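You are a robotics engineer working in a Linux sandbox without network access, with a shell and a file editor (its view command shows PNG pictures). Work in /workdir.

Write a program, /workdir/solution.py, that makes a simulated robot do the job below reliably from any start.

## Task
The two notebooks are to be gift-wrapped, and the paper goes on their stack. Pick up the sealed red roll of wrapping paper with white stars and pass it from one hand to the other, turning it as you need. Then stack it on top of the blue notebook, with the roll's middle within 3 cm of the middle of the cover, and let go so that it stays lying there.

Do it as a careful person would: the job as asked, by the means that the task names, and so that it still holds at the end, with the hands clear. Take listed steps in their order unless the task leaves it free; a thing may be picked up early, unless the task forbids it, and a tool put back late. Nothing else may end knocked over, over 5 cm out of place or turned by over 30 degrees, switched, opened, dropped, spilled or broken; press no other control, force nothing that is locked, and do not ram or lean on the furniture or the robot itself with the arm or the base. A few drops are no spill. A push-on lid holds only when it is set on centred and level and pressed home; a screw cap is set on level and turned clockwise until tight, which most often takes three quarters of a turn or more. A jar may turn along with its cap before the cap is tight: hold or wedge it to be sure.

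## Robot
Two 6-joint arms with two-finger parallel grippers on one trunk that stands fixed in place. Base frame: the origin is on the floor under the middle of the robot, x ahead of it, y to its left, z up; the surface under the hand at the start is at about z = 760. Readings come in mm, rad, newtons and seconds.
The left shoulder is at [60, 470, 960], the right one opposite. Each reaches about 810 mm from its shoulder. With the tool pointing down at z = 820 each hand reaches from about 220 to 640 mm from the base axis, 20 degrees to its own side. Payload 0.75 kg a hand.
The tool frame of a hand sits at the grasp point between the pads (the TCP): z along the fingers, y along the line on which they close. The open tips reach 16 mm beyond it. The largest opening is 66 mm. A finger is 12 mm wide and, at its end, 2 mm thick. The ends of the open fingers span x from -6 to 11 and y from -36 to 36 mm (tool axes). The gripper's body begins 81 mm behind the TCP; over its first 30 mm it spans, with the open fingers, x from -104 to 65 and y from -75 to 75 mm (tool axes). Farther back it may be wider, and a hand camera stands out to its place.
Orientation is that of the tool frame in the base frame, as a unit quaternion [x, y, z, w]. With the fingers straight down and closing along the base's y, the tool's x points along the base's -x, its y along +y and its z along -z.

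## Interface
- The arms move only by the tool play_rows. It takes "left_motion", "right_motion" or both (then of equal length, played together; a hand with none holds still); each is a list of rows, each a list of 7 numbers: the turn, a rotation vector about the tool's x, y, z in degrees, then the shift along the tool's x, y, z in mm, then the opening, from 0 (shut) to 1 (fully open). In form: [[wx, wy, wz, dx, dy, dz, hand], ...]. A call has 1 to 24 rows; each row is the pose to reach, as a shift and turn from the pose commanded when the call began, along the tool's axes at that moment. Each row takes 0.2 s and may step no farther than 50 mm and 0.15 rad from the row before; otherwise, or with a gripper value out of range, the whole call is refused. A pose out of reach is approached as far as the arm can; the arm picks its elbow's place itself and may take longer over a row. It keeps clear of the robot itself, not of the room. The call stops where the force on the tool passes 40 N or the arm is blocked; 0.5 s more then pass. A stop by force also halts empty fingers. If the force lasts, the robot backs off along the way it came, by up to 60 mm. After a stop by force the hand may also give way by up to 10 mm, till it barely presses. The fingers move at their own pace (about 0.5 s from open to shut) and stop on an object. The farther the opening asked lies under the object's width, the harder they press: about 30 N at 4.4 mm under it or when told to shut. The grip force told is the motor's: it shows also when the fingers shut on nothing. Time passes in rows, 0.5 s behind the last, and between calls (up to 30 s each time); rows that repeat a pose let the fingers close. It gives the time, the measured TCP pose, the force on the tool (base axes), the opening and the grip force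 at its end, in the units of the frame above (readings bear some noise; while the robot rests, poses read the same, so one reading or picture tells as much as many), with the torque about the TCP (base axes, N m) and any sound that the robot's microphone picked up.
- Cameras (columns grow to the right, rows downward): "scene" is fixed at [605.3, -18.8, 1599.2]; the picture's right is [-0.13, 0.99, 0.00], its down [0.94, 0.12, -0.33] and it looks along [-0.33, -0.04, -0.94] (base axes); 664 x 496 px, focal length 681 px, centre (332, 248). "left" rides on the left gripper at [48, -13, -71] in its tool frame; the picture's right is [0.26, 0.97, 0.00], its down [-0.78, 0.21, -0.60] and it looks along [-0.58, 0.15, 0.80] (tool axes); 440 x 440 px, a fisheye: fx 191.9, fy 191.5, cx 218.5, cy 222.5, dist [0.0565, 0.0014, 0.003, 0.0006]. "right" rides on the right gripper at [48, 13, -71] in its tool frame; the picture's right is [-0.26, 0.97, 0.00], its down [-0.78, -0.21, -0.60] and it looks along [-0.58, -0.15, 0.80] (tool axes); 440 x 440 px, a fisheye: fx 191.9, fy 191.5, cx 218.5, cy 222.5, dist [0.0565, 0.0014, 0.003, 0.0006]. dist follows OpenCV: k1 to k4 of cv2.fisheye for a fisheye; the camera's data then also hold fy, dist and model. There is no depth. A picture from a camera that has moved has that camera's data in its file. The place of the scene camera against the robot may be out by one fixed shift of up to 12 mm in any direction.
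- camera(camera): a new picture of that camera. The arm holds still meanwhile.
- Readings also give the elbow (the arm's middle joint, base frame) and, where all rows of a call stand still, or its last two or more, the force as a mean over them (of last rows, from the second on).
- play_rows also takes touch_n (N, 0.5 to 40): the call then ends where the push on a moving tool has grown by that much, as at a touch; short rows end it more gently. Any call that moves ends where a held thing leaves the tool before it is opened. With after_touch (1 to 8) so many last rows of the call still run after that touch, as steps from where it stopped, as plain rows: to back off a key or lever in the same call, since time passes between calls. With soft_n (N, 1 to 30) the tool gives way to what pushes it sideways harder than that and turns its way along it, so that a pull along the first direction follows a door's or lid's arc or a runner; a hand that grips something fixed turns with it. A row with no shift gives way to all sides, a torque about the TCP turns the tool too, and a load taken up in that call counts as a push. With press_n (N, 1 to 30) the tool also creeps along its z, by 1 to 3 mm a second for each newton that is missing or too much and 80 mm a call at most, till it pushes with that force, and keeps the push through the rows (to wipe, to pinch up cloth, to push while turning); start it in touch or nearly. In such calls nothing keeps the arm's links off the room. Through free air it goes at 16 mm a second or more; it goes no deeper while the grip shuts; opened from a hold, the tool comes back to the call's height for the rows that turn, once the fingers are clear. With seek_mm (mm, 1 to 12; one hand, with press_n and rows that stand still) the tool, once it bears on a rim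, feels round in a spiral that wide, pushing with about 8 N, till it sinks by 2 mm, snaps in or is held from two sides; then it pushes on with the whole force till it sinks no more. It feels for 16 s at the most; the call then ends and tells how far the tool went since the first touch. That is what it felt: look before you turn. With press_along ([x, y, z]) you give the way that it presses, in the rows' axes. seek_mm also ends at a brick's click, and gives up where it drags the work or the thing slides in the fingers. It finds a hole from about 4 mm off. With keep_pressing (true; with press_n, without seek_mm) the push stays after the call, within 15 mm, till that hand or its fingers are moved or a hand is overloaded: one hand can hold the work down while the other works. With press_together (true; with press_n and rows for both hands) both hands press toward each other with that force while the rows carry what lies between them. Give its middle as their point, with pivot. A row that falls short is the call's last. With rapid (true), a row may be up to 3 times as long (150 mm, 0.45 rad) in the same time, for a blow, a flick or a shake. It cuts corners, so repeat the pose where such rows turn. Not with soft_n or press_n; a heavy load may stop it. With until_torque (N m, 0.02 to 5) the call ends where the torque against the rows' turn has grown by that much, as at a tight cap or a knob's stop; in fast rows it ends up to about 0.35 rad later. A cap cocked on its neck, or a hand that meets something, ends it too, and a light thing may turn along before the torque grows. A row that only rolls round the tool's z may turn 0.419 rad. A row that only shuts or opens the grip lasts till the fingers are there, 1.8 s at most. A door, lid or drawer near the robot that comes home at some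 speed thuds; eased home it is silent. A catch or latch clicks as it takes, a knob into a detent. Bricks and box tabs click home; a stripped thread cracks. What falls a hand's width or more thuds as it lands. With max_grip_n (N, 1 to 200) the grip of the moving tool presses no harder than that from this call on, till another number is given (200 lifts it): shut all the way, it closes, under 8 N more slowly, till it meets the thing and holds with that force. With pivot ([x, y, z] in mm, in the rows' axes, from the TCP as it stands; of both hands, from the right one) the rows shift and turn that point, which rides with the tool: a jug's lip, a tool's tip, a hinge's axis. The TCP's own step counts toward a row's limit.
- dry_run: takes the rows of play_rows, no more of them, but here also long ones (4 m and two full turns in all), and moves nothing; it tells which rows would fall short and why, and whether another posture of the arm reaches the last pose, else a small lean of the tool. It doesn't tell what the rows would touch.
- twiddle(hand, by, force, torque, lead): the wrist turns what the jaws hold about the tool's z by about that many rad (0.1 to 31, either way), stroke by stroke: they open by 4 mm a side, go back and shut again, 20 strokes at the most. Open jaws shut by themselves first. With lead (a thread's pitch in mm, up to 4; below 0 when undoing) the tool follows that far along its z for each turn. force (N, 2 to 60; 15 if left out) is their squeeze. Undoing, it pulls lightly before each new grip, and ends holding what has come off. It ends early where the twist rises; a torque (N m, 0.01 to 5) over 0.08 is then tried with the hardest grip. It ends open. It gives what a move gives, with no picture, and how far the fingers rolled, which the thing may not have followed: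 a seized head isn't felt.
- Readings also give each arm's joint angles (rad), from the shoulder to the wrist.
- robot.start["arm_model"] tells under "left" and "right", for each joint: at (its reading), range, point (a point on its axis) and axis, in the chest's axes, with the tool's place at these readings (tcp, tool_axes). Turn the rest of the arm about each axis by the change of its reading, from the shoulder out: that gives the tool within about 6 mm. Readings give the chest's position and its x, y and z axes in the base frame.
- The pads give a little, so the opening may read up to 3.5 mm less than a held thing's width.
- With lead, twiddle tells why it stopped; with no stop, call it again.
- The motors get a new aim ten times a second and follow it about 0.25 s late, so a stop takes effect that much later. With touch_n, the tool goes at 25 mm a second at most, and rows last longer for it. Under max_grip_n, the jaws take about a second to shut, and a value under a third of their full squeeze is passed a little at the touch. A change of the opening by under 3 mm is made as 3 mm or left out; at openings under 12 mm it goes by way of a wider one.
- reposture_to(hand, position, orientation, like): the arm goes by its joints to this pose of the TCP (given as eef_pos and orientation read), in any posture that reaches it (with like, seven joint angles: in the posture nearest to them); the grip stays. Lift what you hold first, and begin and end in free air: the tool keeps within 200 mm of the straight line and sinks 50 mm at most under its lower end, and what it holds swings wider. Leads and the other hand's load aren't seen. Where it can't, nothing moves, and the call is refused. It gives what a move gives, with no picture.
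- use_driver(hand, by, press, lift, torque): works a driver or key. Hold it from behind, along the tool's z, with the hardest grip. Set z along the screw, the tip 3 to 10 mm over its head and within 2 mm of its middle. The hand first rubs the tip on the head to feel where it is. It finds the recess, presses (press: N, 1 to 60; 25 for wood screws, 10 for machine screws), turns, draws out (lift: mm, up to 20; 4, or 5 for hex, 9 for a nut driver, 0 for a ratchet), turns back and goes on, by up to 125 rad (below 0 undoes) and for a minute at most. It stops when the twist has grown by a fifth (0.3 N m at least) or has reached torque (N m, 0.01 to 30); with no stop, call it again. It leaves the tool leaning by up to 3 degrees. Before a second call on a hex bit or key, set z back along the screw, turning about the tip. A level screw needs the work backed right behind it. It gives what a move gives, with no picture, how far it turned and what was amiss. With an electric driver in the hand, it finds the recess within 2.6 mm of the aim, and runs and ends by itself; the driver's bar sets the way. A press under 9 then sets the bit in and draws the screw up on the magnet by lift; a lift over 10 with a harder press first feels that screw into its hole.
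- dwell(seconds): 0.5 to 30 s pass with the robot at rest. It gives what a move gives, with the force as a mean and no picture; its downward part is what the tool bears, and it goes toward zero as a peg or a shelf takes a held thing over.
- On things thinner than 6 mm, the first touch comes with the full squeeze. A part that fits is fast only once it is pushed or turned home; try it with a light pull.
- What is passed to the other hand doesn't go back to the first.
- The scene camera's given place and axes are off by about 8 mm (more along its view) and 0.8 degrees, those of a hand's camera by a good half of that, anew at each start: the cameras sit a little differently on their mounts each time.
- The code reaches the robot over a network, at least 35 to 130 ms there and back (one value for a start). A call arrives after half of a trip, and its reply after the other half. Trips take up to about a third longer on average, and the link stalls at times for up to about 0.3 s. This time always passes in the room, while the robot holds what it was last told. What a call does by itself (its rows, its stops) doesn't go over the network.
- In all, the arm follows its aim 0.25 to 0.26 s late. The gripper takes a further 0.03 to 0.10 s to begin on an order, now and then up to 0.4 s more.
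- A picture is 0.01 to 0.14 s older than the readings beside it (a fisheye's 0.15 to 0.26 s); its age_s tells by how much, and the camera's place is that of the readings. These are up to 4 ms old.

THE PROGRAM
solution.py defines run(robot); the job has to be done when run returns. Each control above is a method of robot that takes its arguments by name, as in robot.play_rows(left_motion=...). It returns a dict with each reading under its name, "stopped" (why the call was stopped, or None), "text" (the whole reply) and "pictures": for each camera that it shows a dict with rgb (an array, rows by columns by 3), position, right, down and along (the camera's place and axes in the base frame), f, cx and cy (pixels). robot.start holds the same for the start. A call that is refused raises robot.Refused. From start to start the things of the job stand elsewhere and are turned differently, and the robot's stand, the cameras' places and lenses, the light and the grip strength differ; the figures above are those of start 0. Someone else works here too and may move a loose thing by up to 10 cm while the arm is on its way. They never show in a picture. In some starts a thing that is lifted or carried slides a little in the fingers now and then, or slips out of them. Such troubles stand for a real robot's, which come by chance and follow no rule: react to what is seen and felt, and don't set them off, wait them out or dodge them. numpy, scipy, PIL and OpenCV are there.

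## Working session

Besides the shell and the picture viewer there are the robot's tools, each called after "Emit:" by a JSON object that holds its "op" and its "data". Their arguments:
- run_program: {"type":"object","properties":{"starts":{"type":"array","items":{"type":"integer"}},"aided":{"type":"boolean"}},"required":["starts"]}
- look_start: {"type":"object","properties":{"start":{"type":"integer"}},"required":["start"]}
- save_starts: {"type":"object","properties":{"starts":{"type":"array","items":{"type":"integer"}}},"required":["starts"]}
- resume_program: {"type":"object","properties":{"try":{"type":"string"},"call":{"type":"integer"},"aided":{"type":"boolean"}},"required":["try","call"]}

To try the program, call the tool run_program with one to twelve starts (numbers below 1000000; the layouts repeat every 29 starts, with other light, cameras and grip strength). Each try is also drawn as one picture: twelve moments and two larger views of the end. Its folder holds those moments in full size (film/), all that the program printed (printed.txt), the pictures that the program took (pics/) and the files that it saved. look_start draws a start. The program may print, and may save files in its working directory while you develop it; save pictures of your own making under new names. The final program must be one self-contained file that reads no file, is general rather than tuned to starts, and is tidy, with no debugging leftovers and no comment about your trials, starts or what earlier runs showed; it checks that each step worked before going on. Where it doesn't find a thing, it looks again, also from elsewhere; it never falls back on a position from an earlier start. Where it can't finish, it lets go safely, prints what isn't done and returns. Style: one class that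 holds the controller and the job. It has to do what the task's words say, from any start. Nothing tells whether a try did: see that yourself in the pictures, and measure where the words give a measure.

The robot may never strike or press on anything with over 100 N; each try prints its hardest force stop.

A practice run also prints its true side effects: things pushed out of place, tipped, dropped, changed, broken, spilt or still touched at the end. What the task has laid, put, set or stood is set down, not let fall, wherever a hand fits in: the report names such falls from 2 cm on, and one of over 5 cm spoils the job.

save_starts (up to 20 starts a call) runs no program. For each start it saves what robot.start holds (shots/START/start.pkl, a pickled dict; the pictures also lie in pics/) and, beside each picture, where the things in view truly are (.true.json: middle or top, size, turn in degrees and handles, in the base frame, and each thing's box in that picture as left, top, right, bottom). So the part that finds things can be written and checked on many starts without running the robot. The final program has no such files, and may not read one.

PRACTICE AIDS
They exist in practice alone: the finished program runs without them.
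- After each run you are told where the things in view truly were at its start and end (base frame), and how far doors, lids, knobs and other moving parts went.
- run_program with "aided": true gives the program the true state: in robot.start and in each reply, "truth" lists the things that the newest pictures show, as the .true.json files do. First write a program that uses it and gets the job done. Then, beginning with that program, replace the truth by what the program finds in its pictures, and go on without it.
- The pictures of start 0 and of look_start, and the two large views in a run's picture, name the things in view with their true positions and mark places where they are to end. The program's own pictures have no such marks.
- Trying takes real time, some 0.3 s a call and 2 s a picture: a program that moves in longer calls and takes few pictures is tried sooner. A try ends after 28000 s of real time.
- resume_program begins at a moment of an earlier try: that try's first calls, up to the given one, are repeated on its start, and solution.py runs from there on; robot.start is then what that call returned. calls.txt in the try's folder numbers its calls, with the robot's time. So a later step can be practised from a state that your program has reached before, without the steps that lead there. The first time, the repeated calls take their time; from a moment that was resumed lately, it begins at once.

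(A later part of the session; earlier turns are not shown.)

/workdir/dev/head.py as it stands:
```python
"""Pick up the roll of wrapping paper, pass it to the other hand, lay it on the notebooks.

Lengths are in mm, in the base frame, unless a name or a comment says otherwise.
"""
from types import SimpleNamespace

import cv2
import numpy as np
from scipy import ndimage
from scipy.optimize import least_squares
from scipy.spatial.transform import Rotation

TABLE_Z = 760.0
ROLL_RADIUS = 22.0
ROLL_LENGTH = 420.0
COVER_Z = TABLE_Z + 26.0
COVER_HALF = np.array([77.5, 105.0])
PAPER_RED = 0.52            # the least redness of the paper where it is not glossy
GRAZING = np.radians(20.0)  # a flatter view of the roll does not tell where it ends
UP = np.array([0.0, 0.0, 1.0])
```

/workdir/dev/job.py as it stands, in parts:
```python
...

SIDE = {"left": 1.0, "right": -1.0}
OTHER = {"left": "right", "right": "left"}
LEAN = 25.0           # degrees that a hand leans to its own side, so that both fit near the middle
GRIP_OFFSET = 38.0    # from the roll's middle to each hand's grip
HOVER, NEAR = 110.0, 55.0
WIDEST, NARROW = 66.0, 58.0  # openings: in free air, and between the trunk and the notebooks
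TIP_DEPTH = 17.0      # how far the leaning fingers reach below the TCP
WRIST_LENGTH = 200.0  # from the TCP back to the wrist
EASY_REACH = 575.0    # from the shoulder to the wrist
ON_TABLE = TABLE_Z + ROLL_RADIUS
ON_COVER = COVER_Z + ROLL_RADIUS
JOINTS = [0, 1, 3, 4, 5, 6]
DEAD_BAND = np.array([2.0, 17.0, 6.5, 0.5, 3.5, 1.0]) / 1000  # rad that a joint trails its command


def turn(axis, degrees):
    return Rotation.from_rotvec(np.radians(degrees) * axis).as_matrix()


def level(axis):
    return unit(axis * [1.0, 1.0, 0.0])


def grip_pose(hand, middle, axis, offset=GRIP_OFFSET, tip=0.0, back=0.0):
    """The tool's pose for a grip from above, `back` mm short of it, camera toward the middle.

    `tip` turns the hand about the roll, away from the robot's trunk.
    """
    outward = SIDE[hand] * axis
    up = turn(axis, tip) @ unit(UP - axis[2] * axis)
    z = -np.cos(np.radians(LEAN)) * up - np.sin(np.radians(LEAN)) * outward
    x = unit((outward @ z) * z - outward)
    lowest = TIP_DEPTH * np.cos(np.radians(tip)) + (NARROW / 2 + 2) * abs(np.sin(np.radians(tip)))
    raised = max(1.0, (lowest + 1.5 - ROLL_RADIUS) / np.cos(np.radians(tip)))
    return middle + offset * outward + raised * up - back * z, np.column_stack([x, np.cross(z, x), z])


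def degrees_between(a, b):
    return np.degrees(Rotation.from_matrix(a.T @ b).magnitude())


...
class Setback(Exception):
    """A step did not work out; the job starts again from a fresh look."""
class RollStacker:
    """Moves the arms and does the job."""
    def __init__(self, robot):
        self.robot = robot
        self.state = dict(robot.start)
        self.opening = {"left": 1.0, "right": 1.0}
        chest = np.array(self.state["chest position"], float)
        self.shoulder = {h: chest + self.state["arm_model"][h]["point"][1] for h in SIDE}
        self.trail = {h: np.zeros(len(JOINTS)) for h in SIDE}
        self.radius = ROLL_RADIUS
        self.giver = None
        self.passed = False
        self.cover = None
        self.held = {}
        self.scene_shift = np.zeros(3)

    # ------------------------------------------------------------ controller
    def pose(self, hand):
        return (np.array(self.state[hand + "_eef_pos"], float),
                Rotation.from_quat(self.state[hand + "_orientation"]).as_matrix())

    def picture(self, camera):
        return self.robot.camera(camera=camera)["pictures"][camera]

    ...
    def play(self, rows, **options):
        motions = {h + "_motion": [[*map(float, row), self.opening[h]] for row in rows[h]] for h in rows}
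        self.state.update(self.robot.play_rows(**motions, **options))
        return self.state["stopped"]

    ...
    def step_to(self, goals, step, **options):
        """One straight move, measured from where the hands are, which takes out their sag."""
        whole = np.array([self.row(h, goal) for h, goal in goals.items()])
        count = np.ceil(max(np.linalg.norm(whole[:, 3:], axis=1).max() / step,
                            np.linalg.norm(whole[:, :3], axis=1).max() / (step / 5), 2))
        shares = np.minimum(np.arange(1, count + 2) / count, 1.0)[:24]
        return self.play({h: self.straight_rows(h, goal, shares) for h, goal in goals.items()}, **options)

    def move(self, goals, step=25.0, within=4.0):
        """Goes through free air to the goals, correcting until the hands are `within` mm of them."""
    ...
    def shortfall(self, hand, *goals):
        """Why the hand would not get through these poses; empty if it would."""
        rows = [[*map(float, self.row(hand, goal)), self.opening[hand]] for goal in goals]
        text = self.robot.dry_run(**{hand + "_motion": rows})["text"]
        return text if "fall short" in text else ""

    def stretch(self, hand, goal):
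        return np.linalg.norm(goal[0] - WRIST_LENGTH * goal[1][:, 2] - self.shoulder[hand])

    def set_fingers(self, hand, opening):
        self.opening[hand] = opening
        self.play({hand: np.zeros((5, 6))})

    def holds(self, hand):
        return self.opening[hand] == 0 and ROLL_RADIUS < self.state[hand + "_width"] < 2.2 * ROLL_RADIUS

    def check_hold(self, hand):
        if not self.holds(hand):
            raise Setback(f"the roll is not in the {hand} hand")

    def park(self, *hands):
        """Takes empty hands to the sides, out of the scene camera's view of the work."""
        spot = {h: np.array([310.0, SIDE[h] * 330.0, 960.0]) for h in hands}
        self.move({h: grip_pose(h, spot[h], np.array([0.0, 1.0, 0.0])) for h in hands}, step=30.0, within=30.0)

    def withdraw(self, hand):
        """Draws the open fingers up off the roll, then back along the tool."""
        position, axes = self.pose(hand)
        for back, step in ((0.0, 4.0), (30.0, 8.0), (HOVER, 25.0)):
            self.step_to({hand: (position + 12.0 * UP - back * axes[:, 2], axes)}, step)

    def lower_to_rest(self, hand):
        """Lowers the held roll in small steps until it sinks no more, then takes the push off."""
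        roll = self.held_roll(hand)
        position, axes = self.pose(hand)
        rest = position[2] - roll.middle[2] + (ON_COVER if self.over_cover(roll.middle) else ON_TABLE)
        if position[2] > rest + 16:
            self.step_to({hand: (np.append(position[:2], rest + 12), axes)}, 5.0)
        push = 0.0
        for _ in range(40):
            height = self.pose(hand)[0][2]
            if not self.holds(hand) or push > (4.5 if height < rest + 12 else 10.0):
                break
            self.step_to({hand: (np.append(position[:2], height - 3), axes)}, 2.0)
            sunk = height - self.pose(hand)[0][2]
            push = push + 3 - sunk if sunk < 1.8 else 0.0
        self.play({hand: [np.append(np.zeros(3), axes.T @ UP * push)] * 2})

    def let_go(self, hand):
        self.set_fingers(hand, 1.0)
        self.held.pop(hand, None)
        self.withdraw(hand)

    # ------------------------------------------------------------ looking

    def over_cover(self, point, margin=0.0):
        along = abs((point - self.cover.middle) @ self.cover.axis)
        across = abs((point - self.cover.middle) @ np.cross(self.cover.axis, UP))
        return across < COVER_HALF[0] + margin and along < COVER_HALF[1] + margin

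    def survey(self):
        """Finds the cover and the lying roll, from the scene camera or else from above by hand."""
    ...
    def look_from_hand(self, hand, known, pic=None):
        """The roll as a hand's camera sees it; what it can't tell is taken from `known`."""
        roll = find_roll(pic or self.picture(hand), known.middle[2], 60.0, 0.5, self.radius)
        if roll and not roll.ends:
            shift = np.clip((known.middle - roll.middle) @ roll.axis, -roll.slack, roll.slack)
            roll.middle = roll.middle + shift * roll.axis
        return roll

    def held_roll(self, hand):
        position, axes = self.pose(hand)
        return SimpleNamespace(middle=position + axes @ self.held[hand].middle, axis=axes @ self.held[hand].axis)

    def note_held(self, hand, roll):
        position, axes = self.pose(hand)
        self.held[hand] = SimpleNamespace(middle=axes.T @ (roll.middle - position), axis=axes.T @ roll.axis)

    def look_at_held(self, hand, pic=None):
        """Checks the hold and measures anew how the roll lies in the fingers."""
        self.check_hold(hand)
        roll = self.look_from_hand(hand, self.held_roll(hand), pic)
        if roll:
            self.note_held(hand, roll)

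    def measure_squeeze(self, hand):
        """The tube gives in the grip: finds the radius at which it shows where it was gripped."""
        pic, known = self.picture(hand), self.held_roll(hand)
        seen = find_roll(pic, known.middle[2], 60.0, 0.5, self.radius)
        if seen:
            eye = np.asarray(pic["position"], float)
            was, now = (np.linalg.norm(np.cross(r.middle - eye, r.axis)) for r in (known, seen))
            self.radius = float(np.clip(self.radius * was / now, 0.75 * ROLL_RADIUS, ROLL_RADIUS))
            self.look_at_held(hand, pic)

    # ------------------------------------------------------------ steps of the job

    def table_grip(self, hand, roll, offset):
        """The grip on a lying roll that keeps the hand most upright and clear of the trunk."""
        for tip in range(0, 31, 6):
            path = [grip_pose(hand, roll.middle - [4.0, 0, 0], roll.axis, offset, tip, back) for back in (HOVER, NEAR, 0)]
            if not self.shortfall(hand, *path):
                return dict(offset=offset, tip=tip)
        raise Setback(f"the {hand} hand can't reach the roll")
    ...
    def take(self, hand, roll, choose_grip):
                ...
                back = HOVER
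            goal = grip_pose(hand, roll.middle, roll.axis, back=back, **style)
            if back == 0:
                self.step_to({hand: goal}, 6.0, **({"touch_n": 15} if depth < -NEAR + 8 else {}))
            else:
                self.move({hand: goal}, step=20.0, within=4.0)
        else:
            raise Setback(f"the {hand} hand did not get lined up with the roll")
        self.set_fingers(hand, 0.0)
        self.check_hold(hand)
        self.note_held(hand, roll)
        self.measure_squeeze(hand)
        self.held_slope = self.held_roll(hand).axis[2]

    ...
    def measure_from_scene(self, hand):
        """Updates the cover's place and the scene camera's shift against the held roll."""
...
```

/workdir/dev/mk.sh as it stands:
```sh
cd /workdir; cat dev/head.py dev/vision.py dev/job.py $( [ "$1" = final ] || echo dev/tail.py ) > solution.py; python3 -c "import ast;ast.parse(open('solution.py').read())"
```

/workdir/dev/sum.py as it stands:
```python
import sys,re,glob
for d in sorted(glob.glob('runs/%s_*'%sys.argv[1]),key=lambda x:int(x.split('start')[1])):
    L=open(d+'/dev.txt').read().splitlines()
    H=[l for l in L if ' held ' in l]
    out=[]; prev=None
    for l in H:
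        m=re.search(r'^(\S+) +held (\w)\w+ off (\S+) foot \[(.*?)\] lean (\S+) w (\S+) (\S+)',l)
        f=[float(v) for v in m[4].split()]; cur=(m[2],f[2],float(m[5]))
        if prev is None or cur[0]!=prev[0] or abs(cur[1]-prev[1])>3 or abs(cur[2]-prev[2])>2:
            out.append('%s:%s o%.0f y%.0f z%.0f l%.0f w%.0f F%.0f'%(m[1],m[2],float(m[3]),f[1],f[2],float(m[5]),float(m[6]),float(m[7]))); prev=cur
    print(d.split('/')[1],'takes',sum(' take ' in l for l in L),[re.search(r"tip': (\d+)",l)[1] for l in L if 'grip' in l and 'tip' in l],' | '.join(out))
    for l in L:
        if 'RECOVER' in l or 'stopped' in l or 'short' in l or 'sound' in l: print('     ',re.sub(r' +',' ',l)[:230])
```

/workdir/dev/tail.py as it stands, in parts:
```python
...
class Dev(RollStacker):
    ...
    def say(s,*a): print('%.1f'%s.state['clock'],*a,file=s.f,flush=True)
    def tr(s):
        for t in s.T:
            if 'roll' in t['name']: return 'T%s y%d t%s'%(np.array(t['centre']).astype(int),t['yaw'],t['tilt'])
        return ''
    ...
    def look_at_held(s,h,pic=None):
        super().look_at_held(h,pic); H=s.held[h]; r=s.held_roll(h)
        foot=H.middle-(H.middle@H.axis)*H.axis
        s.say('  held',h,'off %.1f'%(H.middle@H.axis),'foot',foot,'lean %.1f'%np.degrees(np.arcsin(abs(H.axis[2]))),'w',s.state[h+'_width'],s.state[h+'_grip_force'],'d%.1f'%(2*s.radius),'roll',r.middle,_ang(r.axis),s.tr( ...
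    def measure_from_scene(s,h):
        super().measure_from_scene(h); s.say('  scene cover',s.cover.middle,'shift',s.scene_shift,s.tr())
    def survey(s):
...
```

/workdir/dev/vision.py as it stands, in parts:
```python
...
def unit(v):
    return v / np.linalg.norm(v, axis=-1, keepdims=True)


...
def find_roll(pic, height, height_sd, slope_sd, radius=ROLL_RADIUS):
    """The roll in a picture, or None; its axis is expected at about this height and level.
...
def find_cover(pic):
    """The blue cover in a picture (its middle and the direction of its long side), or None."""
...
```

```bash
cd /workdir && cp dev/job.py dev/job_v1.py && python3 - <<'EOF'
s=open('dev/job.py').read()
def rep(a,b,n=1):
    global s
    assert s.count(a)==n,(a,s.count(a))
    s=s.replace(a,b)
def between(a,b,new):
    global s
    i=s.index(a); j=s.index(b,i)
    s=s[:i]+new+s[j:]
between('SIDE = {','JOINTS =','''SIDE = {"left": 1.0, "right": -1.0}
OTHER = {"left": "right", "right": "left"}
LEAN = 25.0                  # degrees that a hand leans to its own side, so that both fit side by side
GRIP_OFFSET = 38.0           # from the roll's middle to each hand's grip
HOVER, NEAR = 110.0, 55.0    # how far short of its grip a hand stops to look
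WIDEST, NARROW = 66.0, 58.0  # openings: in free air, and between the trunk and the notebooks
TIP_DEPTH = 17.0             # how far the leaning fingers reach below the TCP
WRIST_LENGTH = 200.0         # from the TCP back to the wrist
EASY_REACH, FULL_REACH = 575.0, 598.0  # from the shoulder to the wrist
CLEAR_OF_TRUNK = 260.0       # the least x at which the hands open fully
ON_TABLE = TABLE_Z + ROLL_RADIUS
ON_COVER = COVER_Z + ROLL_RADIUS
CARRY_Z = ON_COVER + 32.0
ATTEMPTS = 10
''')
rep("raised = max(1.0,","raised = max(3.0,")
rep('''        self.passed = False
        self.cover = None
''','''        self.gripped = self.passed = self.laid = False
        self.finger_room = 12.0
        self.cover = None
''')
rep('''        self.held = {}
''','''        self.held = {}
        self.held_slope = 0.0
''')
rep('np.array([0.0, 1.0, 0.0])','LEFT',3)
between('    def lower_to_rest','    # ------------------------------------------------------------ looking','''    def lower_to_rest(self, hand):
        """Lowers the held roll in small steps until it sinks no more, then takes the push off.

        The hand ends a little higher, so that the fingertips drag nothing along as they open.
        """
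        roll = self.held_roll(hand)
        position, axes = self.pose(hand)
        rest = position[2] - roll.middle[2] + (ON_COVER if self.over_cover(roll.middle) else ON_TABLE)
        if position[2] > rest + 18:
            self.step_to({hand: (np.append(position[:2], rest + 14), axes)}, 5.0)
        push = 0.0
        for _ in range(40):
            height = self.pose(hand)[0][2]
            if not self.holds(hand) or push > (4.5 if height < rest + 12 else 8.0):
                break
            self.step_to({hand: (np.append(position[:2], height - 3), axes)}, 2.0)
            sunk = height - self.pose(hand)[0][2]
            push = push + 3 - sunk if sunk < 1.8 else 0.0
        lowest = self.pose(hand)[0]
        self.play({hand: [np.append(np.zeros(3), axes.T @ UP * push)] * 2})
        for _ in range(3):
            if self.pose(hand)[0][2] < lowest[2] + 2.0:
                self.step_to({hand: (lowest + 3.5 * UP, axes)}, 2.0)

    def let_go(self, hand):
        self.set_fingers(hand, 1.0 if self.pose(hand)[0][0] > CLEAR_OF_TRUNK - 20 else NARROW / WIDEST)
        self.held.pop(hand, None)
        self.withdraw(hand)

''')
rep("-roll.slack, roll.slack)","-roll.slack - 15, roll.slack + 15)")
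rep('''        if roll:
            self.note_held(hand, roll)

''','''        if roll:
            self.note_held(hand, roll)
        held = self.held[hand]
        depth = held.middle[2] - (held.middle @ held.axis) * held.axis[2]
        if depth > 11.0 or abs(np.degrees(np.arcsin(abs(held.axis[2]))) - LEAN) > 11.0:
            raise Setback(f"the roll has slid in the {hand} hand")

''')
i=s.index('    # ------------------------------------------------------------ steps of the job')
s=s[:i]+'''    def measure_from_scene(self, hand, height):
        """Updates the cover's place and the scene camera's shift; returns the held roll's miss."""
        pic = self.picture("scene")
        self.cover = find_cover(pic) or self.cover
        held = self.held_roll(hand)
        seen = find_roll(pic, height, 1.0, 0.01, self.radius)
        if seen:
            change = (held.middle - seen.middle - self.scene_shift) * [1.0, 1.0, 0.0]
            if not seen.ends:
                change -= (change @ seen.axis) * seen.axis
            self.scene_shift += change
        return np.linalg.norm((self.cover.middle + self.scene_shift - held.middle)[:2])

    # ------------------------------------------------------------ planning

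    def place_heading(self, hand):
        """The roll's direction on the cover, along its spine where that is in reach, and the stretch."""
        headings = [turn(UP, SIDE[hand] * angle) @ self.cover.axis for angle in range(0, 61, 10)]
        middle = self.cover.middle + self.scene_shift + ROLL_RADIUS * UP
        stretches = [self.stretch(hand, grip_pose(hand, middle, h)) for h in headings]
        best = int(np.argmin(np.maximum(stretches, EASY_REACH)))
        return headings[best], stretches[best] + 3 * best

    def choose_giver(self, roll):
        """The hand that picks the roll up: it has to reach the roll, and the other one the cover."""
        def effort(hand):
            picking = self.stretch(hand, grip_pose(hand, roll.middle, roll.axis))
            return max(min(picking, FULL_REACH), self.place_heading(OTHER[hand])[1])

        if not self.gripped or effort(self.giver) > FULL_REACH + 20:
            self.giver = min(SIDE, key=effort)

    def cramped(self, roll, point):
        """Whether the roll lies so close beside the notebooks that no finger fits in at this point."""
        on_top = any(self.over_cover(roll.middle + along * roll.axis) for along in range(-200, 201, 20))
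        return not on_top and self.over_cover(point, ROLL_RADIUS + self.finger_room)

    def free_offset(self, hand, roll, wanted):
        """The place along the lying roll, nearest to the wanted one, where the hand can grip."""
        for offset in sorted(np.arange(-190.0, 191.0, 19.0), key=lambda o: abs(o - wanted - 1)):
            grip = grip_pose(hand, roll.middle, roll.axis, offset)
            if self.stretch(hand, grip) < FULL_REACH and not self.cramped(roll, grip[0]):
                return offset
        raise Setback(f"the {hand} hand can't reach the roll")

    def table_grip(self, hand, roll, offset):
        """The grip on a lying roll that keeps the hand most upright and clear of the trunk."""
        for tip in range(0, 31, 6):
            path = [grip_pose(hand, roll.middle - [4.0, 0, 0], roll.axis, offset, tip, back)
                    for back in (HOVER, NEAR, 0)]
            if not self.shortfall(hand, *path):
                return dict(offset=offset, tip=tip)
        raise Setback(f"the {hand} hand can't reach the roll")

    def passing_grip(self, taker, roll):
        """The grip on a roll in the other hand, at a safe distance from that hand."""
        giver = OTHER[taker]
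        self.check_hold(giver)
        giver_at = max(SIDE[taker] * (self.pose(giver)[0] - r.middle) @ r.axis
                       for r in (roll, self.held_roll(giver)))
        if giver_at > 10.0:
            raise Setback(f"the roll has slid in the {giver} hand")
        return dict(offset=max(giver_at + 2 * GRIP_OFFSET, 0.0))

    def carry_pose(self, hand, middle, heading):
        """The hand's pose that has the held roll level at this place and heading, hand upright."""
        held = self.held[hand]
        axis = unit(level(heading) + self.held_slope * UP)
        sideways = unit(np.cross(-UP, held.axis))
        in_tool = np.column_stack([held.axis, sideways, np.cross(held.axis, sideways)])
        flat = unit(np.cross(UP, axis))
        axes = np.column_stack([axis, flat, np.cross(axis, flat)]) @ in_tool.T
        return middle - axes @ held.middle, axes

    # ------------------------------------------------------------ steps of the job

    def take(self, hand, roll, choose_grip):
        """Steers the open hand round the roll by its own camera, and grips."""
        back, stalls = HOVER, 0
        self.move({hand: grip_pose(hand, roll.middle, roll.axis, back=back)}, step=30.0, within=12.0)
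        for _ in range(18):
            roll = self.look_from_hand(hand, roll)
            if roll is None:
                raise Setback(f"the {hand} hand's camera does not find the roll")
            if back:
                style = choose_grip(roll)
            elif OTHER[hand] in self.held:
                self.check_hold(OTHER[hand])
            goal = grip_pose(hand, roll.middle, roll.axis, **style)
            position, axes = self.pose(hand)
            along, across, depth = goal[1].T @ (position - goal[0])
            skew = degrees_between(axes, goal[1])
            self.trace(hand, back, roll, along, across, depth, skew)
            if back == 0 and abs(across) < 3.5 and abs(depth) < 2.5 and abs(along) < 6:
                break
            stalls = stalls + 1 if back == 0 and depth < -6 else 0
            if stalls > 2:
                self.finger_room += 8.0
                raise Setback(f"something is in the way of the {hand} hand's fingers")
            if np.hypot(along, across) > 25 or skew > 10 or (back == 0 and abs(across) > 12):
                if back < HOVER:
                    self.withdraw(hand, HOVER - back)
                back = HOVER
            elif back == HOVER:
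                back = NEAR
            elif abs(across) < 3 and abs(along) < 8 and skew < 4:
                back = 0.0
            goal = grip_pose(hand, roll.middle, roll.axis, back=back, **style)
            if back == 0:
                self.step_to({hand: goal}, 6.0, **({"touch_n": 15} if depth < -NEAR + 8 else {}))
            else:
                self.move({hand: goal}, step=20.0, within=4.0)
        else:
            raise Setback(f"the {hand} hand did not get lined up with the roll")
        self.note_held(hand, roll)
        self.set_fingers(hand, 0.0)
        self.check_hold(hand)
        self.gripped, self.laid = True, False
        self.note_held(hand, roll)
        self.measure_squeeze(hand)
        self.held_slope = self.held_roll(hand).axis[2]

    def shift(self, hand, by):
        position, axes = self.pose(hand)
        self.move({hand: (position + by, axes)}, step=10.0, within=6.0)

    def lift(self, hand):
        self.shift(hand, (CARRY_Z - self.held_roll(hand).middle[2]) * UP)
        self.look_at_held(hand)

    def carry(self, hand, place, heading):
        self.move({hand: self.carry_pose(hand, np.append(place[:2], CARRY_Z), heading)}, step=15.0, within=4.0)
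        self.look_at_held(hand)

    def pick_up(self, hand, roll, wanted):
        """Lifts the lying roll; one that can't be gripped near its middle is first drawn free."""
        self.radius = ROLL_RADIUS
        self.opening[hand] = NARROW / WIDEST
        offset = self.free_offset(hand, roll, wanted)
        self.take(hand, roll, lambda seen: self.table_grip(hand, seen, offset))
        if abs(offset - wanted) < 20:
            self.lift(hand)
            return
        if self.cramped(roll, grip_pose(hand, roll.middle, roll.axis, wanted)[0]):
            across = np.cross(roll.axis, UP)
            self.shift(hand, 25.0 * np.sign((roll.middle - self.cover.middle) @ across) * across)
        else:
            self.shift(hand, SIDE[hand] * (offset - wanted + 15.0) * level(roll.axis))
        self.let_go(hand)
        raise Setback("the roll had to be drawn to where it can be gripped")

    def pass_over(self):
        giver, taker = self.giver, OTHER[self.giver]
        self.carry(giver, np.array([max(self.held_roll(giver).middle[0], CLEAR_OF_TRUNK), 0.0]), LEFT)
        self.opening[taker] = 1.0
        self.take(taker, self.held_roll(giver), lambda seen: self.passing_grip(taker, seen))
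        self.passed = True
        self.let_go(giver)
        self.park(giver)
        self.look_at_held(taker)

    def lay_on_cover(self, hand):
        """Brings the roll over the cover's middle by the scene camera, sets it down and lets go."""
        self.lift(hand)
        for _ in range(5):
            if self.measure_from_scene(hand, self.held_roll(hand).middle[2]) < 6.0:
                break
            self.carry(hand, self.cover.middle + self.scene_shift, self.place_heading(hand)[0])
        for retries in (2, 1, 0):
            self.lower_to_rest(hand)
            self.check_hold(hand)
            if self.measure_from_scene(hand, ON_COVER) < 12.0 or not retries:
                break
            self.lift(hand)
            self.carry(hand, self.cover.middle + self.scene_shift, self.place_heading(hand)[0])
        self.let_go(hand)
        self.laid = True

    def recover(self):
        """Opens the hands and takes them up; the one that holds the roll sets it down first."""
        self.passed = self.passed or all(map(self.holds, SIDE))
        for hand in sorted(SIDE, key=lambda h: (self.holds(h), h != self.giver)):
            if self.holds(hand) and not self.holds(OTHER[hand]):
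                self.lower_to_rest(hand)
            if self.opening[hand] == 0 or self.pose(hand)[0][2] < CARRY_Z + 60:
                self.let_go(hand)

    def trace(self, *what):
        pass

    def run(self):
        for attempts_left in range(ATTEMPTS, -1, -1):
            try:
                roll = self.survey()
                miss = np.linalg.norm((roll.middle - self.cover.middle)[:2])
                if self.laid and miss < (18.0 if attempts_left else 28.0):
                    print(f"Done: the roll lies on the notebook, {miss:.0f} mm from the cover's middle.")
                    return
                if not attempts_left:
                    break
                if self.passed:
                    self.pick_up(OTHER[self.giver], roll, GRIP_OFFSET / 2)
                else:
                    self.choose_giver(roll)
                    self.pick_up(self.giver, roll, GRIP_OFFSET)
                    self.pass_over()
                self.lay_on_cover(OTHER[self.giver])
            except (Setback, self.robot.Refused) as setback:
                print(f"Looking again: {setback}.")
                self.recover()
        passing = "" if self.passed else "has not been passed to the other hand and "
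        print(f"Not done: the roll {passing}has not been laid on the middle of the notebook.")


def run(robot):
    RollStacker(robot).run()
'''
rep("def withdraw(self, hand):","def withdraw(self, hand, distance=HOVER):")
rep("(HOVER, 25.0)):","(distance, 25.0)):")
rep('''        self.note_held(hand, roll)
        self.set_fingers(hand, 0.0)
''','''        self.set_fingers(hand, 0.0)
''')
open('dev/job.py','w').write(s)
h=open('dev/head.py').read()
h=h.replace("UP = np.array([0.0, 0.0, 1.0])","LEFT = np.array([0.0, 1.0, 0.0])\nUP = np.array([0.0, 0.0, 1.0])")
open('dev/head.py','w').write(h)
t=open('dev/tail.py').read()
t=t.replace('''    def measure_from_scene(s,h):
        super().measure_from_scene(h); s.say('  scene cover',s.cover.middle,'shift',s.scene_shift,s.tr())''','''    def measure_from_scene(s,h,z):
        r=super().measure_from_scene(h,z); s.say('  scene cover',s.cover.middle,'shift',s.scene_shift,'off %.1f'%r,s.tr(),[t['centre'] for t in s.T if t['name']=='notebook'][:1]); return r''')
t=t.replace('''        super().look_at_held(h,pic); H=s.held[h]; r=s.held_roll(h)
''','''        try: super().look_at_held(h,pic)
        finally: s.say_held(h)
    def say_held(s,h):
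        H=s.held[h]; r=s.held_roll(h)
''')
open('dev/tail.py','w').write(t)
EOF
cat >> dev/sum.py <<'EOF'
    S=[l for l in L if 'survey' in l]; Tk=[l for l in L if ' take ' in l]
    g=lambda l:[int(v) for v in re.search(r'T\[(.*?)\]',l)[1].split()] if 'T[' in l else None
    if S and Tk and g(S[0]):
        first=[l for l in Tk if float(l.split()[0])<float(H[0].split()[0])] if H else Tk
        m=max([max(abs(a-b) for a,b in zip(g(S[0]),g(l))) for l in first if g(l)] or [0])
        if m>5: print('      ROLL MOVED',m)
    print('      end:',S[-1].split()[0],S[-1][S[-1].find(' T['):],'from',S[0][S[0].find('[['):][:24],'scene',[re.search(r'off (\S+)',l)[1] for l in L if 'scene cover' in l and ' off ' in l])
EOF
sh dev/mk.sh
```

```text
(no output)
```

Emit:
{"op": "run_program", "data": {"starts": [2,7,14,16,29,30,32,33,34,38,40,42], "aided": true}}

```text
start 2: the program ran to its end; ended at 133 s after 112 calls; force stops 0; side effects: none; picture: runs/012_start2/film.png
truly, at the start (base frame, mm): sealed wrapping paper roll middle [328.0, 40.0, 782.0], turned -90.0 degrees; notebook middle [500.0, 148.0, 779.0], turned 0.0 degrees; notebook middle [500.0, 148.0, 766.0], turned 0.0 degrees; bonbon charm middle [604.0, -42.0, 763.0], turned -117.0 degrees
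truly, at the end (base frame, mm): sealed wrapping paper roll middle [511.0, 146.0, 808.0], turned -85.0 degrees; notebook middle [499.0, 149.0, 779.0], turned 0.0 degrees; notebook middle [500.0, 148.0, 766.0], turned 0.0 degrees; striped card middle [675.0, -396.0, 760.0], its own corners [[525.0, -286.0, 760.0], [523.0, -500.0, 760.0], [820.0, -504.0, 760.0], [822.0, -289.0, 760.0]], 100% lying open; ruler middle [714.0, -405.0, 761.0], turned -91.0 degrees
Looking again: something is in the way of the left hand's fingers.
Done: the roll lies on the notebook, 11 mm from the cover's middle.

start 7: the program ran to its end; ended at 160 s after 138 calls; force stops 0; side effects: none; picture: runs/012_start7/film.png
truly, at the start (base frame, mm): sealed wrapping paper roll middle [306.0, 103.0, 782.0], turned -90.0 degrees; notebook middle [450.0, 57.0, 779.0], turned 0.0 degrees; notebook middle [450.0, 57.0, 766.0], turned 0.0 degrees; bonbon charm middle [554.0, -133.0, 763.0], turned -117.0 degrees; punch ram middle [710.0, 220.0, 793.0], slid to -0.0 (shut 0.0, open 10.0); punch lever middle [724.0, 220.0, 809.0], turned to -0.0 degrees (shut 0.0, open 12.0)
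truly, at the end (base frame, mm): sealed wrapping paper roll middle [453.0, 63.0, 808.0], turned -88.0 degrees; notebook middle [450.0, 57.0, 779.0], turned 0.0 degrees; striped card middle [625.0, -446.0, 760.0], its own corners [[475.0, -336.0, 760.0], [473.0, -550.0, 760.0], [770.0, -554.0, 760.0], [772.0, -339.0, 760.0]], 100% lying open; bonbon charm middle [554.0, -133.0, 763.0], turned -117.0 degrees; notebook middle [450.0, 57.0, 766.0], turned 0.0 degrees; ruler middle [664.0, -455.0, 761.0], turned -91.0 degrees; graphite pencil middle [707.0, -413.0, 764.0], turned 106.0 degrees
truly, parts that move: punch ram slides from 0 (shut) to 10 (open) mm: -0 at the start, -0 to -0 on the way, -0 at the end; punch lever turns from 0 (shut) to 12 (open) degrees: -0 at the start, -0 to -0 on the way, -0 at the end
Looking again: something is in the way of the right hand's fingers.
Looking again: something is in the way of the left hand's fingers.
Done: the roll lies on the notebook, 7 mm from the cover's middle.

start 14: the program ran to its end; ended at 63 s after 51 calls; force stops 0; side effects: none; picture: runs/012_start14/film.png
truly, at the start (base frame, mm): sealed wrapping paper roll middle [323.0, 12.0, 782.0], turned -90.0 degrees; notebook middle [450.0, 165.0, 779.0], turned 0.0 degrees; bonbon charm middle [554.0, -24.0, 763.0], turned -117.0 degrees; notebook middle [450.0, 165.0, 766.0], turned 0.0 degrees; punch ram middle [710.0, 320.0, 793.0], slid to -0.0 (shut 0.0, open 10.0); punch lever middle [724.0, 320.0, 809.0], turned to -0.0 degrees (shut 0.0, open 12.0); circle punch middle [731.0, 320.0, 782.0], turned -90.0 degrees; paper strip middle [720.0, 250.0, 760.0], its own corners [[648.0, 286.0, 760.0], [643.0, 227.0, 760.0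], [792.0, 214.0, 760.0], [797.0, 273.0, 760.0]], 100% lying open
truly, at the end (base frame, mm): sealed wrapping paper roll middle [441.0, 163.0, 808.0], turned -96.0 degrees; notebook middle [450.0, 165.0, 779.0], turned 0.0 degrees; notebook middle [450.0, 165.0, 766.0], turned 0.0 degrees; striped card middle [625.0, -345.0, 760.0], its own corners [[475.0, -236.0, 760.0], [473.0, -450.0, 760.0], [770.0, -454.0, 760.0], [772.0, -239.0, 760.0]], 100% lying open; ruler middle [664.0, -355.0, 761.0], turned -91.0 degrees; punch ram middle [710.0, 320.0, 793.0], slid to -0.0 (shut 0.0, open 10.0); graphite pencil middle [707.0, -313.0, 764.0], turned 106.0 degrees
truly, parts that move: punch ram slides from 0 (shut) to 10 (open) mm: -0 at the start, -0 to -0 on the way, -0 at the end; punch lever turns from 0 (shut) to 12 (open) degrees: -0 at the start, -0 to -0 on the way, -0 at the end
Done: the roll lies on the notebook, 13 mm from the cover's middle.

start 16: the program ran to its end; ended at 74 s after 59 calls; force stops 0; side effects: none; picture: runs/012_start16/film.png
truly, at the start (base frame, mm): sealed wrapping paper roll middle [319.0, 103.0, 782.0], turned -90.0 degrees; notebook middle [500.0, 45.0, 779.0], turned 0.0 degrees; notebook middle [500.0, 45.0, 766.0], turned 0.0 degrees; bonbon charm middle [604.0, -145.0, 763.0], turned -117.0 degrees; punch ram middle [760.0, 270.0, 793.0], slid to -0.0 (shut 0.0, open 10.0); punch lever middle [774.0, 270.0, 809.0], turned to -0.0 degrees (shut 0.0, open 12.0); paper strip middle [770.0, 200.0, 760.0], its own corners [[698.0, 236.0, 760.0], [693.0, 177.0, 760.0], [842.0, 164.0, 760.0], [847.0, 223.0, 760.0]], 100% lying open
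truly, at the end (base frame, mm): sealed wrapping paper roll middle [497.0, 45.0, 808.0], turned -89.0 degrees; notebook middle [500.0, 45.0, 779.0], turned 0.0 degrees; striped card middle [675.0, -395.0, 760.0], its own corners [[525.0, -286.0, 760.0], [523.0, -500.0, 760.0], [820.0, -504.0, 760.0], [822.0, -289.0, 760.0]], 100% lying open; bonbon charm middle [604.0, -145.0, 763.0], turned -117.0 degrees; notebook middle [500.0, 45.0, 766.0], turned 0.0 degrees; ruler middle [714.0, -405.0, 761.0], turned -91.0 degrees
truly, parts that move: punch ram slides from 0 (shut) to 10 (open) mm: -0 at the start, -0 to -0 on the way, -0 at the end; punch lever turns from 0 (shut) to 12 (open) degrees: -0 at the start, -0 to -0 on the way, -0 at the end
Done: the roll lies on the notebook, 5 mm from the cover's middle.

start 29: the program ran to its end; ended at 71 s after 57 calls; force stops 0; side effects: none; picture: runs/012_start29/film.png
truly, at the start (base frame, mm): sealed wrapping paper roll middle [301.0, -141.0, 782.0], turned -90.0 degrees; notebook middle [461.0, -20.0, 779.0], turned 0.0 degrees; notebook middle [461.0, -20.0, 766.0], turned 0.0 degrees; bonbon charm middle [564.0, -210.0, 763.0], turned -117.0 degrees; striped card middle [675.0, -396.0, 760.0], its own corners [[525.0, -286.0, 760.0], [523.0, -500.0, 760.0], [820.0, -504.0, 760.0], [822.0, -289.0, 760.0]], 100% lying open
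truly, at the end (base frame, mm): sealed wrapping paper roll middle [461.0, -17.0, 808.0], turned -89.0 degrees; notebook middle [461.0, -20.0, 779.0], turned 0.0 degrees; bonbon charm middle [564.0, -210.0, 763.0], turned -117.0 degrees; striped card middle [675.0, -396.0, 760.0], its own corners [[525.0, -286.0, 760.0], [523.0, -500.0, 760.0], [820.0, -504.0, 760.0], [822.0, -289.0, 760.0]], 100% lying open; notebook middle [461.0, -20.0, 766.0], turned 0.0 degrees; ruler middle [714.0, -405.0, 761.0], turned -91.0 degrees
Done: the roll lies on the notebook, 4 mm from the cover's middle.

start 30: the program ran to its end; ended at 87 s after 74 calls; force stops 0; side effects: none; picture: runs/012_start30/film.png
truly, at the start (base frame, mm): sealed wrapping paper roll middle [249.0, 47.0, 782.0], turned -90.0 degrees; notebook middle [450.0, 114.0, 779.0], turned 0.0 degrees; notebook middle [450.0, 114.0, 766.0], turned 0.0 degrees; bonbon charm middle [554.0, -75.0, 763.0], turned -117.0 degrees; punch ram middle [710.0, 220.0, 793.0], slid to -0.0 (shut 0.0, open 10.0); punch lever middle [724.0, 220.0, 809.0], turned to -0.0 degrees (shut 0.0, open 12.0); circle punch middle [731.0, 220.0, 782.0], turned -90.0 degrees; paper strip middle [720.0, 150.0, 760.0], its own corners [[648.0, 186.0, 760.0], [643.0, 127.0, 760.0], [792.0, 114.0, 760.0], [797.0, 173.0, 760.0]], 100% lying open
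truly, at the end (base frame, mm): sealed wrapping paper roll middle [453.0, 116.0, 808.0], turned -86.0 degrees; notebook middle [450.0, 114.0, 779.0], turned 0.0 degrees; notebook middle [450.0, 114.0, 766.0], turned 0.0 degrees; striped card middle [625.0, -445.0, 760.0], its own corners [[475.0, -336.0, 760.0], [473.0, -550.0, 760.0], [770.0, -554.0, 760.0], [772.0, -339.0, 760.0]], 100% lying open; ruler middle [664.0, -455.0, 761.0], turned -91.0 degrees; bonbon charm middle [554.0, -75.0, 763.0], turned -117.0 degrees; graphite pencil middle [707.0, -413.0, 764.0], turned 106.0 degrees
truly, parts that move: punch ram slides from 0 (shut) to 10 (open) mm: -0 at the start, -0 to -0 on the way, -0 at the end; punch lever turns from 0 (shut) to 12 (open) degrees: -0 at the start, -0 to -0 on the way, -0 at the end
Done: the roll lies on the notebook, 3 mm from the cover's middle.

start 32: the program ran to its end; ended at 66 s after 54 calls; force stops 0; side effects: none; picture: runs/012_start32/film.png
truly, at the start (base frame, mm): sealed wrapping paper roll middle [247.0, 8.0, 782.0], turned -90.0 degrees; notebook middle [450.0, 136.0, 779.0], turned 0.0 degrees; notebook middle [450.0, 136.0, 766.0], turned 0.0 degrees; bonbon charm middle [554.0, -54.0, 763.0], turned -117.0 degrees; punch ram middle [710.0, 320.0, 793.0], slid to -0.0 (shut 0.0, open 10.0); punch lever middle [724.0, 320.0, 809.0], turned to -0.0 degrees (shut 0.0, open 12.0); circle punch middle [731.0, 320.0, 782.0], turned -90.0 degrees; paper strip middle [720.0, 250.0, 760.0], its own corners [[648.0, 286.0, 760.0], [643.0, 227.0, 760.0], [792.0, 213.0, 760.0], [797.0, 273.0, 760.0]], 100% lying open
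truly, at the end (base frame, mm): sealed wrapping paper roll middle [449.0, 135.0, 808.0], turned -88.0 degrees; notebook middle [450.0, 136.0, 779.0], turned 0.0 degrees; notebook middle [450.0, 136.0, 766.0], turned 0.0 degrees; striped card middle [625.0, -346.0, 760.0], its own corners [[475.0, -236.0, 760.0], [473.0, -450.0, 760.0], [770.0, -454.0, 760.0], [772.0, -239.0, 760.0]], 100% lying open; creasing pen middle [560.0, -624.0, 765.0], turned 6.0 degrees; ruler middle [664.0, -355.0, 761.0], turned -91.0 degrees; paper burnisher middle [551.0, -685.0, 763.0], turned -4.0 degrees; bonbon charm middle [554.0, -54.0, 763.0], turned -117.0 degrees; punch lever middle [724.0, 320.0, 809.0], turned to -0.0 degrees (shut 0.0, open 12.0); graphite pencil middle [707.0, -313.0, 764.0], turned 106.0 degrees
truly, parts that move: punch ram slides from 0 (shut) to 10 (open) mm: -0 at the start, -0 to -0 on the way, -0 at the end; punch lever turns from 0 (shut) to 12 (open) degrees: -0 at the start, -0 to -0 on the way, -0 at the end
Done: the roll lies on the notebook, 3 mm from the cover's middle.

start 33: the program ran to its end; ended at 78 s after 62 calls; force stops 0; side effects: none; picture: runs/012_start33/film.png
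truly, at the start (base frame, mm): sealed wrapping paper roll middle [315.0, -114.0, 782.0], turned -90.0 degrees; notebook middle [443.0, -20.0, 779.0], turned 0.0 degrees; notebook middle [443.0, -20.0, 766.0], turned 0.0 degrees; bonbon charm middle [547.0, -210.0, 763.0], turned -117.0 degrees; striped card middle [675.0, -396.0, 760.0], its own corners [[525.0, -286.0, 760.0], [523.0, -500.0, 760.0], [820.0, -504.0, 760.0], [822.0, -289.0, 760.0]], 100% lying open; punch ram middle [760.0, 270.0, 793.0], slid to -0.0 (shut 0.0, open 10.0); punch lever middle [774.0, 270.0, 809.0], turned to -0.0 degrees (shut 0.0, open 12.0); paper strip middle [770.0, 200.0, 760.0], its own corners [[698.0, 236.0, 760.0], [693.0, 177.0, 760.0], [842.0, 163.0, 760.0], [847.0, 223.0, 760.0]], 100% lying open
truly, at the end (base frame, mm): sealed wrapping paper roll middle [442.0, -22.0, 808.0], turned -87.0 degrees; notebook middle [443.0, -20.0, 779.0], turned 0.0 degrees; bonbon charm middle [547.0, -210.0, 763.0], turned -117.0 degrees; striped card middle [675.0, -396.0, 760.0], its own corners [[525.0, -286.0, 760.0], [523.0, -500.0, 760.0], [820.0, -504.0, 760.0], [822.0, -289.0, 760.0]], 100% lying open; notebook middle [443.0, -20.0, 766.0], turned 0.0 degrees
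truly, parts that move: punch ram slides from 0 (shut) to 10 (open) mm: -0 at the start, -0 to -0 on the way, -0 at the end; punch lever turns from 0 (shut) to 12 (open) degrees: -0 at the start, -0 to -0 on the way, -0 at the end
Done: the roll lies on the notebook, 3 mm from the cover's middle.

start 34: the program ran to its end; ended at 67 s after 63 calls; force stops 0; side effects: none; picture: runs/012_start34/film.png
truly, at the start (base frame, mm): sealed wrapping paper roll middle [235.0, 46.0, 782.0], turned -90.0 degrees; notebook middle [372.0, 30.0, 779.0], turned 0.0 degrees; bonbon charm middle [476.0, -160.0, 763.0], turned -117.0 degrees; notebook middle [372.0, 30.0, 766.0], turned 0.0 degrees; striped card middle [625.0, -346.0, 760.0], its own corners [[475.0, -236.0, 760.0], [473.0, -450.0, 760.0], [770.0, -454.0, 760.0], [772.0, -239.0, 760.0]], 100% lying open; ruler middle [664.0, -355.0, 761.0], turned -91.0 degrees; graphite pencil middle [707.0, -313.0, 764.0], turned 106.0 degrees; punch ram middle [710.0, 320.0, 793.0], slid to -0.0 (shut 0.0, open 10.0); punch lever middle [724.0, 320.0, 809.0], turned to -0.0 degrees (shut 0.0, open 12.0); paper strip middle [720.0, 250.0, 760.0], its own corners [[648.0, 286.0, 760.0], [643.0, 227.0, 760.0], [792.0, 213.0, 760.0], [797.0, 273.0, 760.0]], 100% lying open; navy pencil middle [778.0, -94.0, 763.0], turned -151.0 degrees; coloured pencil middle [789.0, -97.0, 763.0], turned -151.0 degrees
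truly, at the end (base frame, mm): sealed wrapping paper roll middle [369.0, 26.0, 808.0], turned -87.0 degrees; notebook middle [372.0, 30.0, 779.0], turned 0.0 degrees; bonbon charm middle [476.0, -160.0, 763.0], turned -117.0 degrees; striped card middle [625.0, -346.0, 760.0], its own corners [[475.0, -236.0, 760.0], [473.0, -450.0, 760.0], [770.0, -454.0, 760.0], [772.0, -239.0, 760.0]], 100% lying open; notebook middle [372.0, 30.0, 766.0], turned 0.0 degrees; ruler middle [664.0, -355.0, 761.0], turned -91.0 degrees; graphite pencil middle [707.0, -313.0, 764.0], turned 106.0 degrees
truly, parts that move: punch ram slides from 0 (shut) to 10 (open) mm: -0 at the start, -0 to -0 on the way, -0 at the end; punch lever turns from 0 (shut) to 12 (open) degrees: -0 at the start, -0 to -0 on the way, -0 at the end
Done: the roll lies on the notebook, 4 mm from the cover's middle.

start 38: the program ran to its end; ended at 69 s after 67 calls; force stops 0; side effects: none; picture: runs/012_start38/film.png
truly, at the start (base frame, mm): sealed wrapping paper roll middle [220.0, 21.0, 782.0], turned -90.0 degrees; notebook middle [410.0, 30.0, 779.0], turned 0.0 degrees; notebook middle [410.0, 30.0, 766.0], turned 0.0 degrees; bonbon charm middle [514.0, -160.0, 763.0], turned -117.0 degrees; punch ram middle [710.0, 320.0, 793.0], slid to -0.0 (shut 0.0, open 10.0); punch lever middle [724.0, 320.0, 809.0], turned to -0.0 degrees (shut 0.0, open 12.0)
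truly, at the end (base frame, mm): sealed wrapping paper roll middle [408.0, 30.0, 808.0], turned -86.0 degrees; notebook middle [410.0, 30.0, 779.0], turned 0.0 degrees; bonbon charm middle [514.0, -160.0, 763.0], turned -117.0 degrees; striped card middle [625.0, -346.0, 760.0], its own corners [[475.0, -236.0, 760.0], [473.0, -450.0, 760.0], [770.0, -454.0, 760.0], [772.0, -239.0, 760.0]], 100% lying open; ruler middle [664.0, -355.0, 761.0], turned -91.0 degrees; notebook middle [410.0, 30.0, 766.0], turned 0.0 degrees; paper burnisher middle [551.0, -685.0, 763.0], turned -4.0 degrees; graphite pencil middle [707.0, -313.0, 764.0], turned 106.0 degrees
truly, parts that move: punch ram slides from 0 (shut) to 10 (open) mm: -0 at the start, -0 to -0 on the way, -0 at the end; punch lever turns from 0 (shut) to 12 (open) degrees: -0 at the start, -0 to -0 on the way, -0 at the end
Done: the roll lies on the notebook, 3 mm from the cover's middle.

start 40: the program ran to its end; ended at 81 s after 87 calls; force stops 0; side effects: none; picture: runs/012_start40/film.png
truly, at the start (base frame, mm): sealed wrapping paper roll middle [225.0, -37.0, 782.0], turned -90.0 degrees; notebook middle [382.0, -70.0, 779.0], turned 0.0 degrees; bonbon charm middle [486.0, -260.0, 763.0], turned -117.0 degrees; notebook middle [382.0, -70.0, 766.0], turned 0.0 degrees; striped card middle [625.0, -445.0, 760.0], its own corners [[475.0, -336.0, 760.0], [473.0, -550.0, 760.0], [770.0, -554.0, 760.0], [772.0, -339.0, 760.0]], 100% lying open; ruler middle [664.0, -455.0, 761.0], turned -91.0 degrees; graphite pencil middle [707.0, -413.0, 764.0], turned 106.0 degrees; navy pencil middle [778.0, -194.0, 763.0], turned -151.0 degrees; punch ram middle [710.0, 220.0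, 793.0], slid to -0.0 (shut 0.0, open 10.0); paper strip middle [720.0, 150.0, 760.0], its own corners [[648.0, 186.0, 760.0], [643.0, 127.0, 760.0], [792.0, 114.0, 760.0], [797.0, 173.0, 760.0]], 100% lying open; punch lever middle [724.0, 220.0, 809.0], turned to -0.0 degrees (shut 0.0, open 12.0); coloured pencil middle [789.0, -197.0, 763.0], turned -151.0 degrees; coloured pencil middle [796.0, -202.0, 763.0], turned -150.0 degrees; coloured pencil middle [804.0, -206.0, 763.0], turned -151.0 degrees
truly, at the end (base frame, mm): sealed wrapping paper roll middle [390.0, -64.0, 808.0], turned -88.0 degrees; notebook middle [382.0, -70.0, 779.0], turned 0.0 degrees; bonbon charm middle [486.0, -260.0, 763.0], turned -117.0 degrees; notebook middle [382.0, -70.0, 766.0], turned 0.0 degrees; striped card middle [625.0, -445.0, 760.0], its own corners [[475.0, -336.0, 760.0], [473.0, -550.0, 760.0], [770.0, -554.0, 760.0], [772.0, -339.0, 760.0]], 100% lying open; ruler middle [664.0, -455.0, 761.0], turned -91.0 degrees; graphite pencil middle [707.0, -413.0, 764.0], turned 106.0 degrees
truly, parts that move: punch ram slides from 0 (shut) to 10 (open) mm: -0 at the start, -0 to -0 on the way, -0 at the end; punch lever turns from 0 (shut) to 12 (open) degrees: -0 at the start, -0 to -0 on the way, -0 at the end
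Done: the roll lies on the notebook, 11 mm from the cover's middle.

start 42: the program ran to its end; ended at 79 s after 66 calls; force stops 0; side effects: none; picture: runs/012_start42/film.png
truly, at the start (base frame, mm): sealed wrapping paper roll middle [292.0, 140.0, 782.0], turned -90.0 degrees; notebook middle [450.0, 99.0, 779.0], turned 0.0 degrees; notebook middle [450.0, 99.0, 766.0], turned 0.0 degrees; bonbon charm middle [554.0, -90.0, 763.0], turned -117.0 degrees; punch ram middle [710.0, 220.0, 793.0], slid to -0.0 (shut 0.0, open 10.0); punch lever middle [724.0, 220.0, 809.0], turned to -0.0 degrees (shut 0.0, open 12.0); circle punch middle [731.0, 220.0, 782.0], turned -90.0 degrees; paper strip middle [720.0, 150.0, 760.0], its own corners [[648.0, 186.0, 760.0], [643.0, 127.0, 760.0], [792.0, 113.0, 760.0], [797.0, 173.0, 760.0]], 100% lying open
truly, at the end (base frame, mm): sealed wrapping paper roll middle [459.0, 99.0, 808.0], turned -89.0 degrees; notebook middle [450.0, 99.0, 779.0], turned 0.0 degrees; notebook middle [450.0, 99.0, 766.0], turned 0.0 degrees; striped card middle [625.0, -446.0, 760.0], its own corners [[475.0, -336.0, 760.0], [473.0, -550.0, 760.0], [770.0, -554.0, 760.0], [772.0, -339.0, 760.0]], 100% lying open; ruler middle [664.0, -455.0, 761.0], turned -91.0 degrees; bonbon charm middle [554.0, -90.0, 763.0], turned -117.0 degrees; graphite pencil middle [707.0, -413.0, 764.0], turned 106.0 degrees
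truly, parts that move: punch ram slides from 0 (shut) to 10 (open) mm: -0 at the start, -0 to -0 on the way, -0 at the end; punch lever turns from 0 (shut) to 12 (open) degrees: -0 at the start, -0 to -0 on the way, -0 at the end
Done: the roll lies on the notebook, 7 mm from the cover's middle.
```

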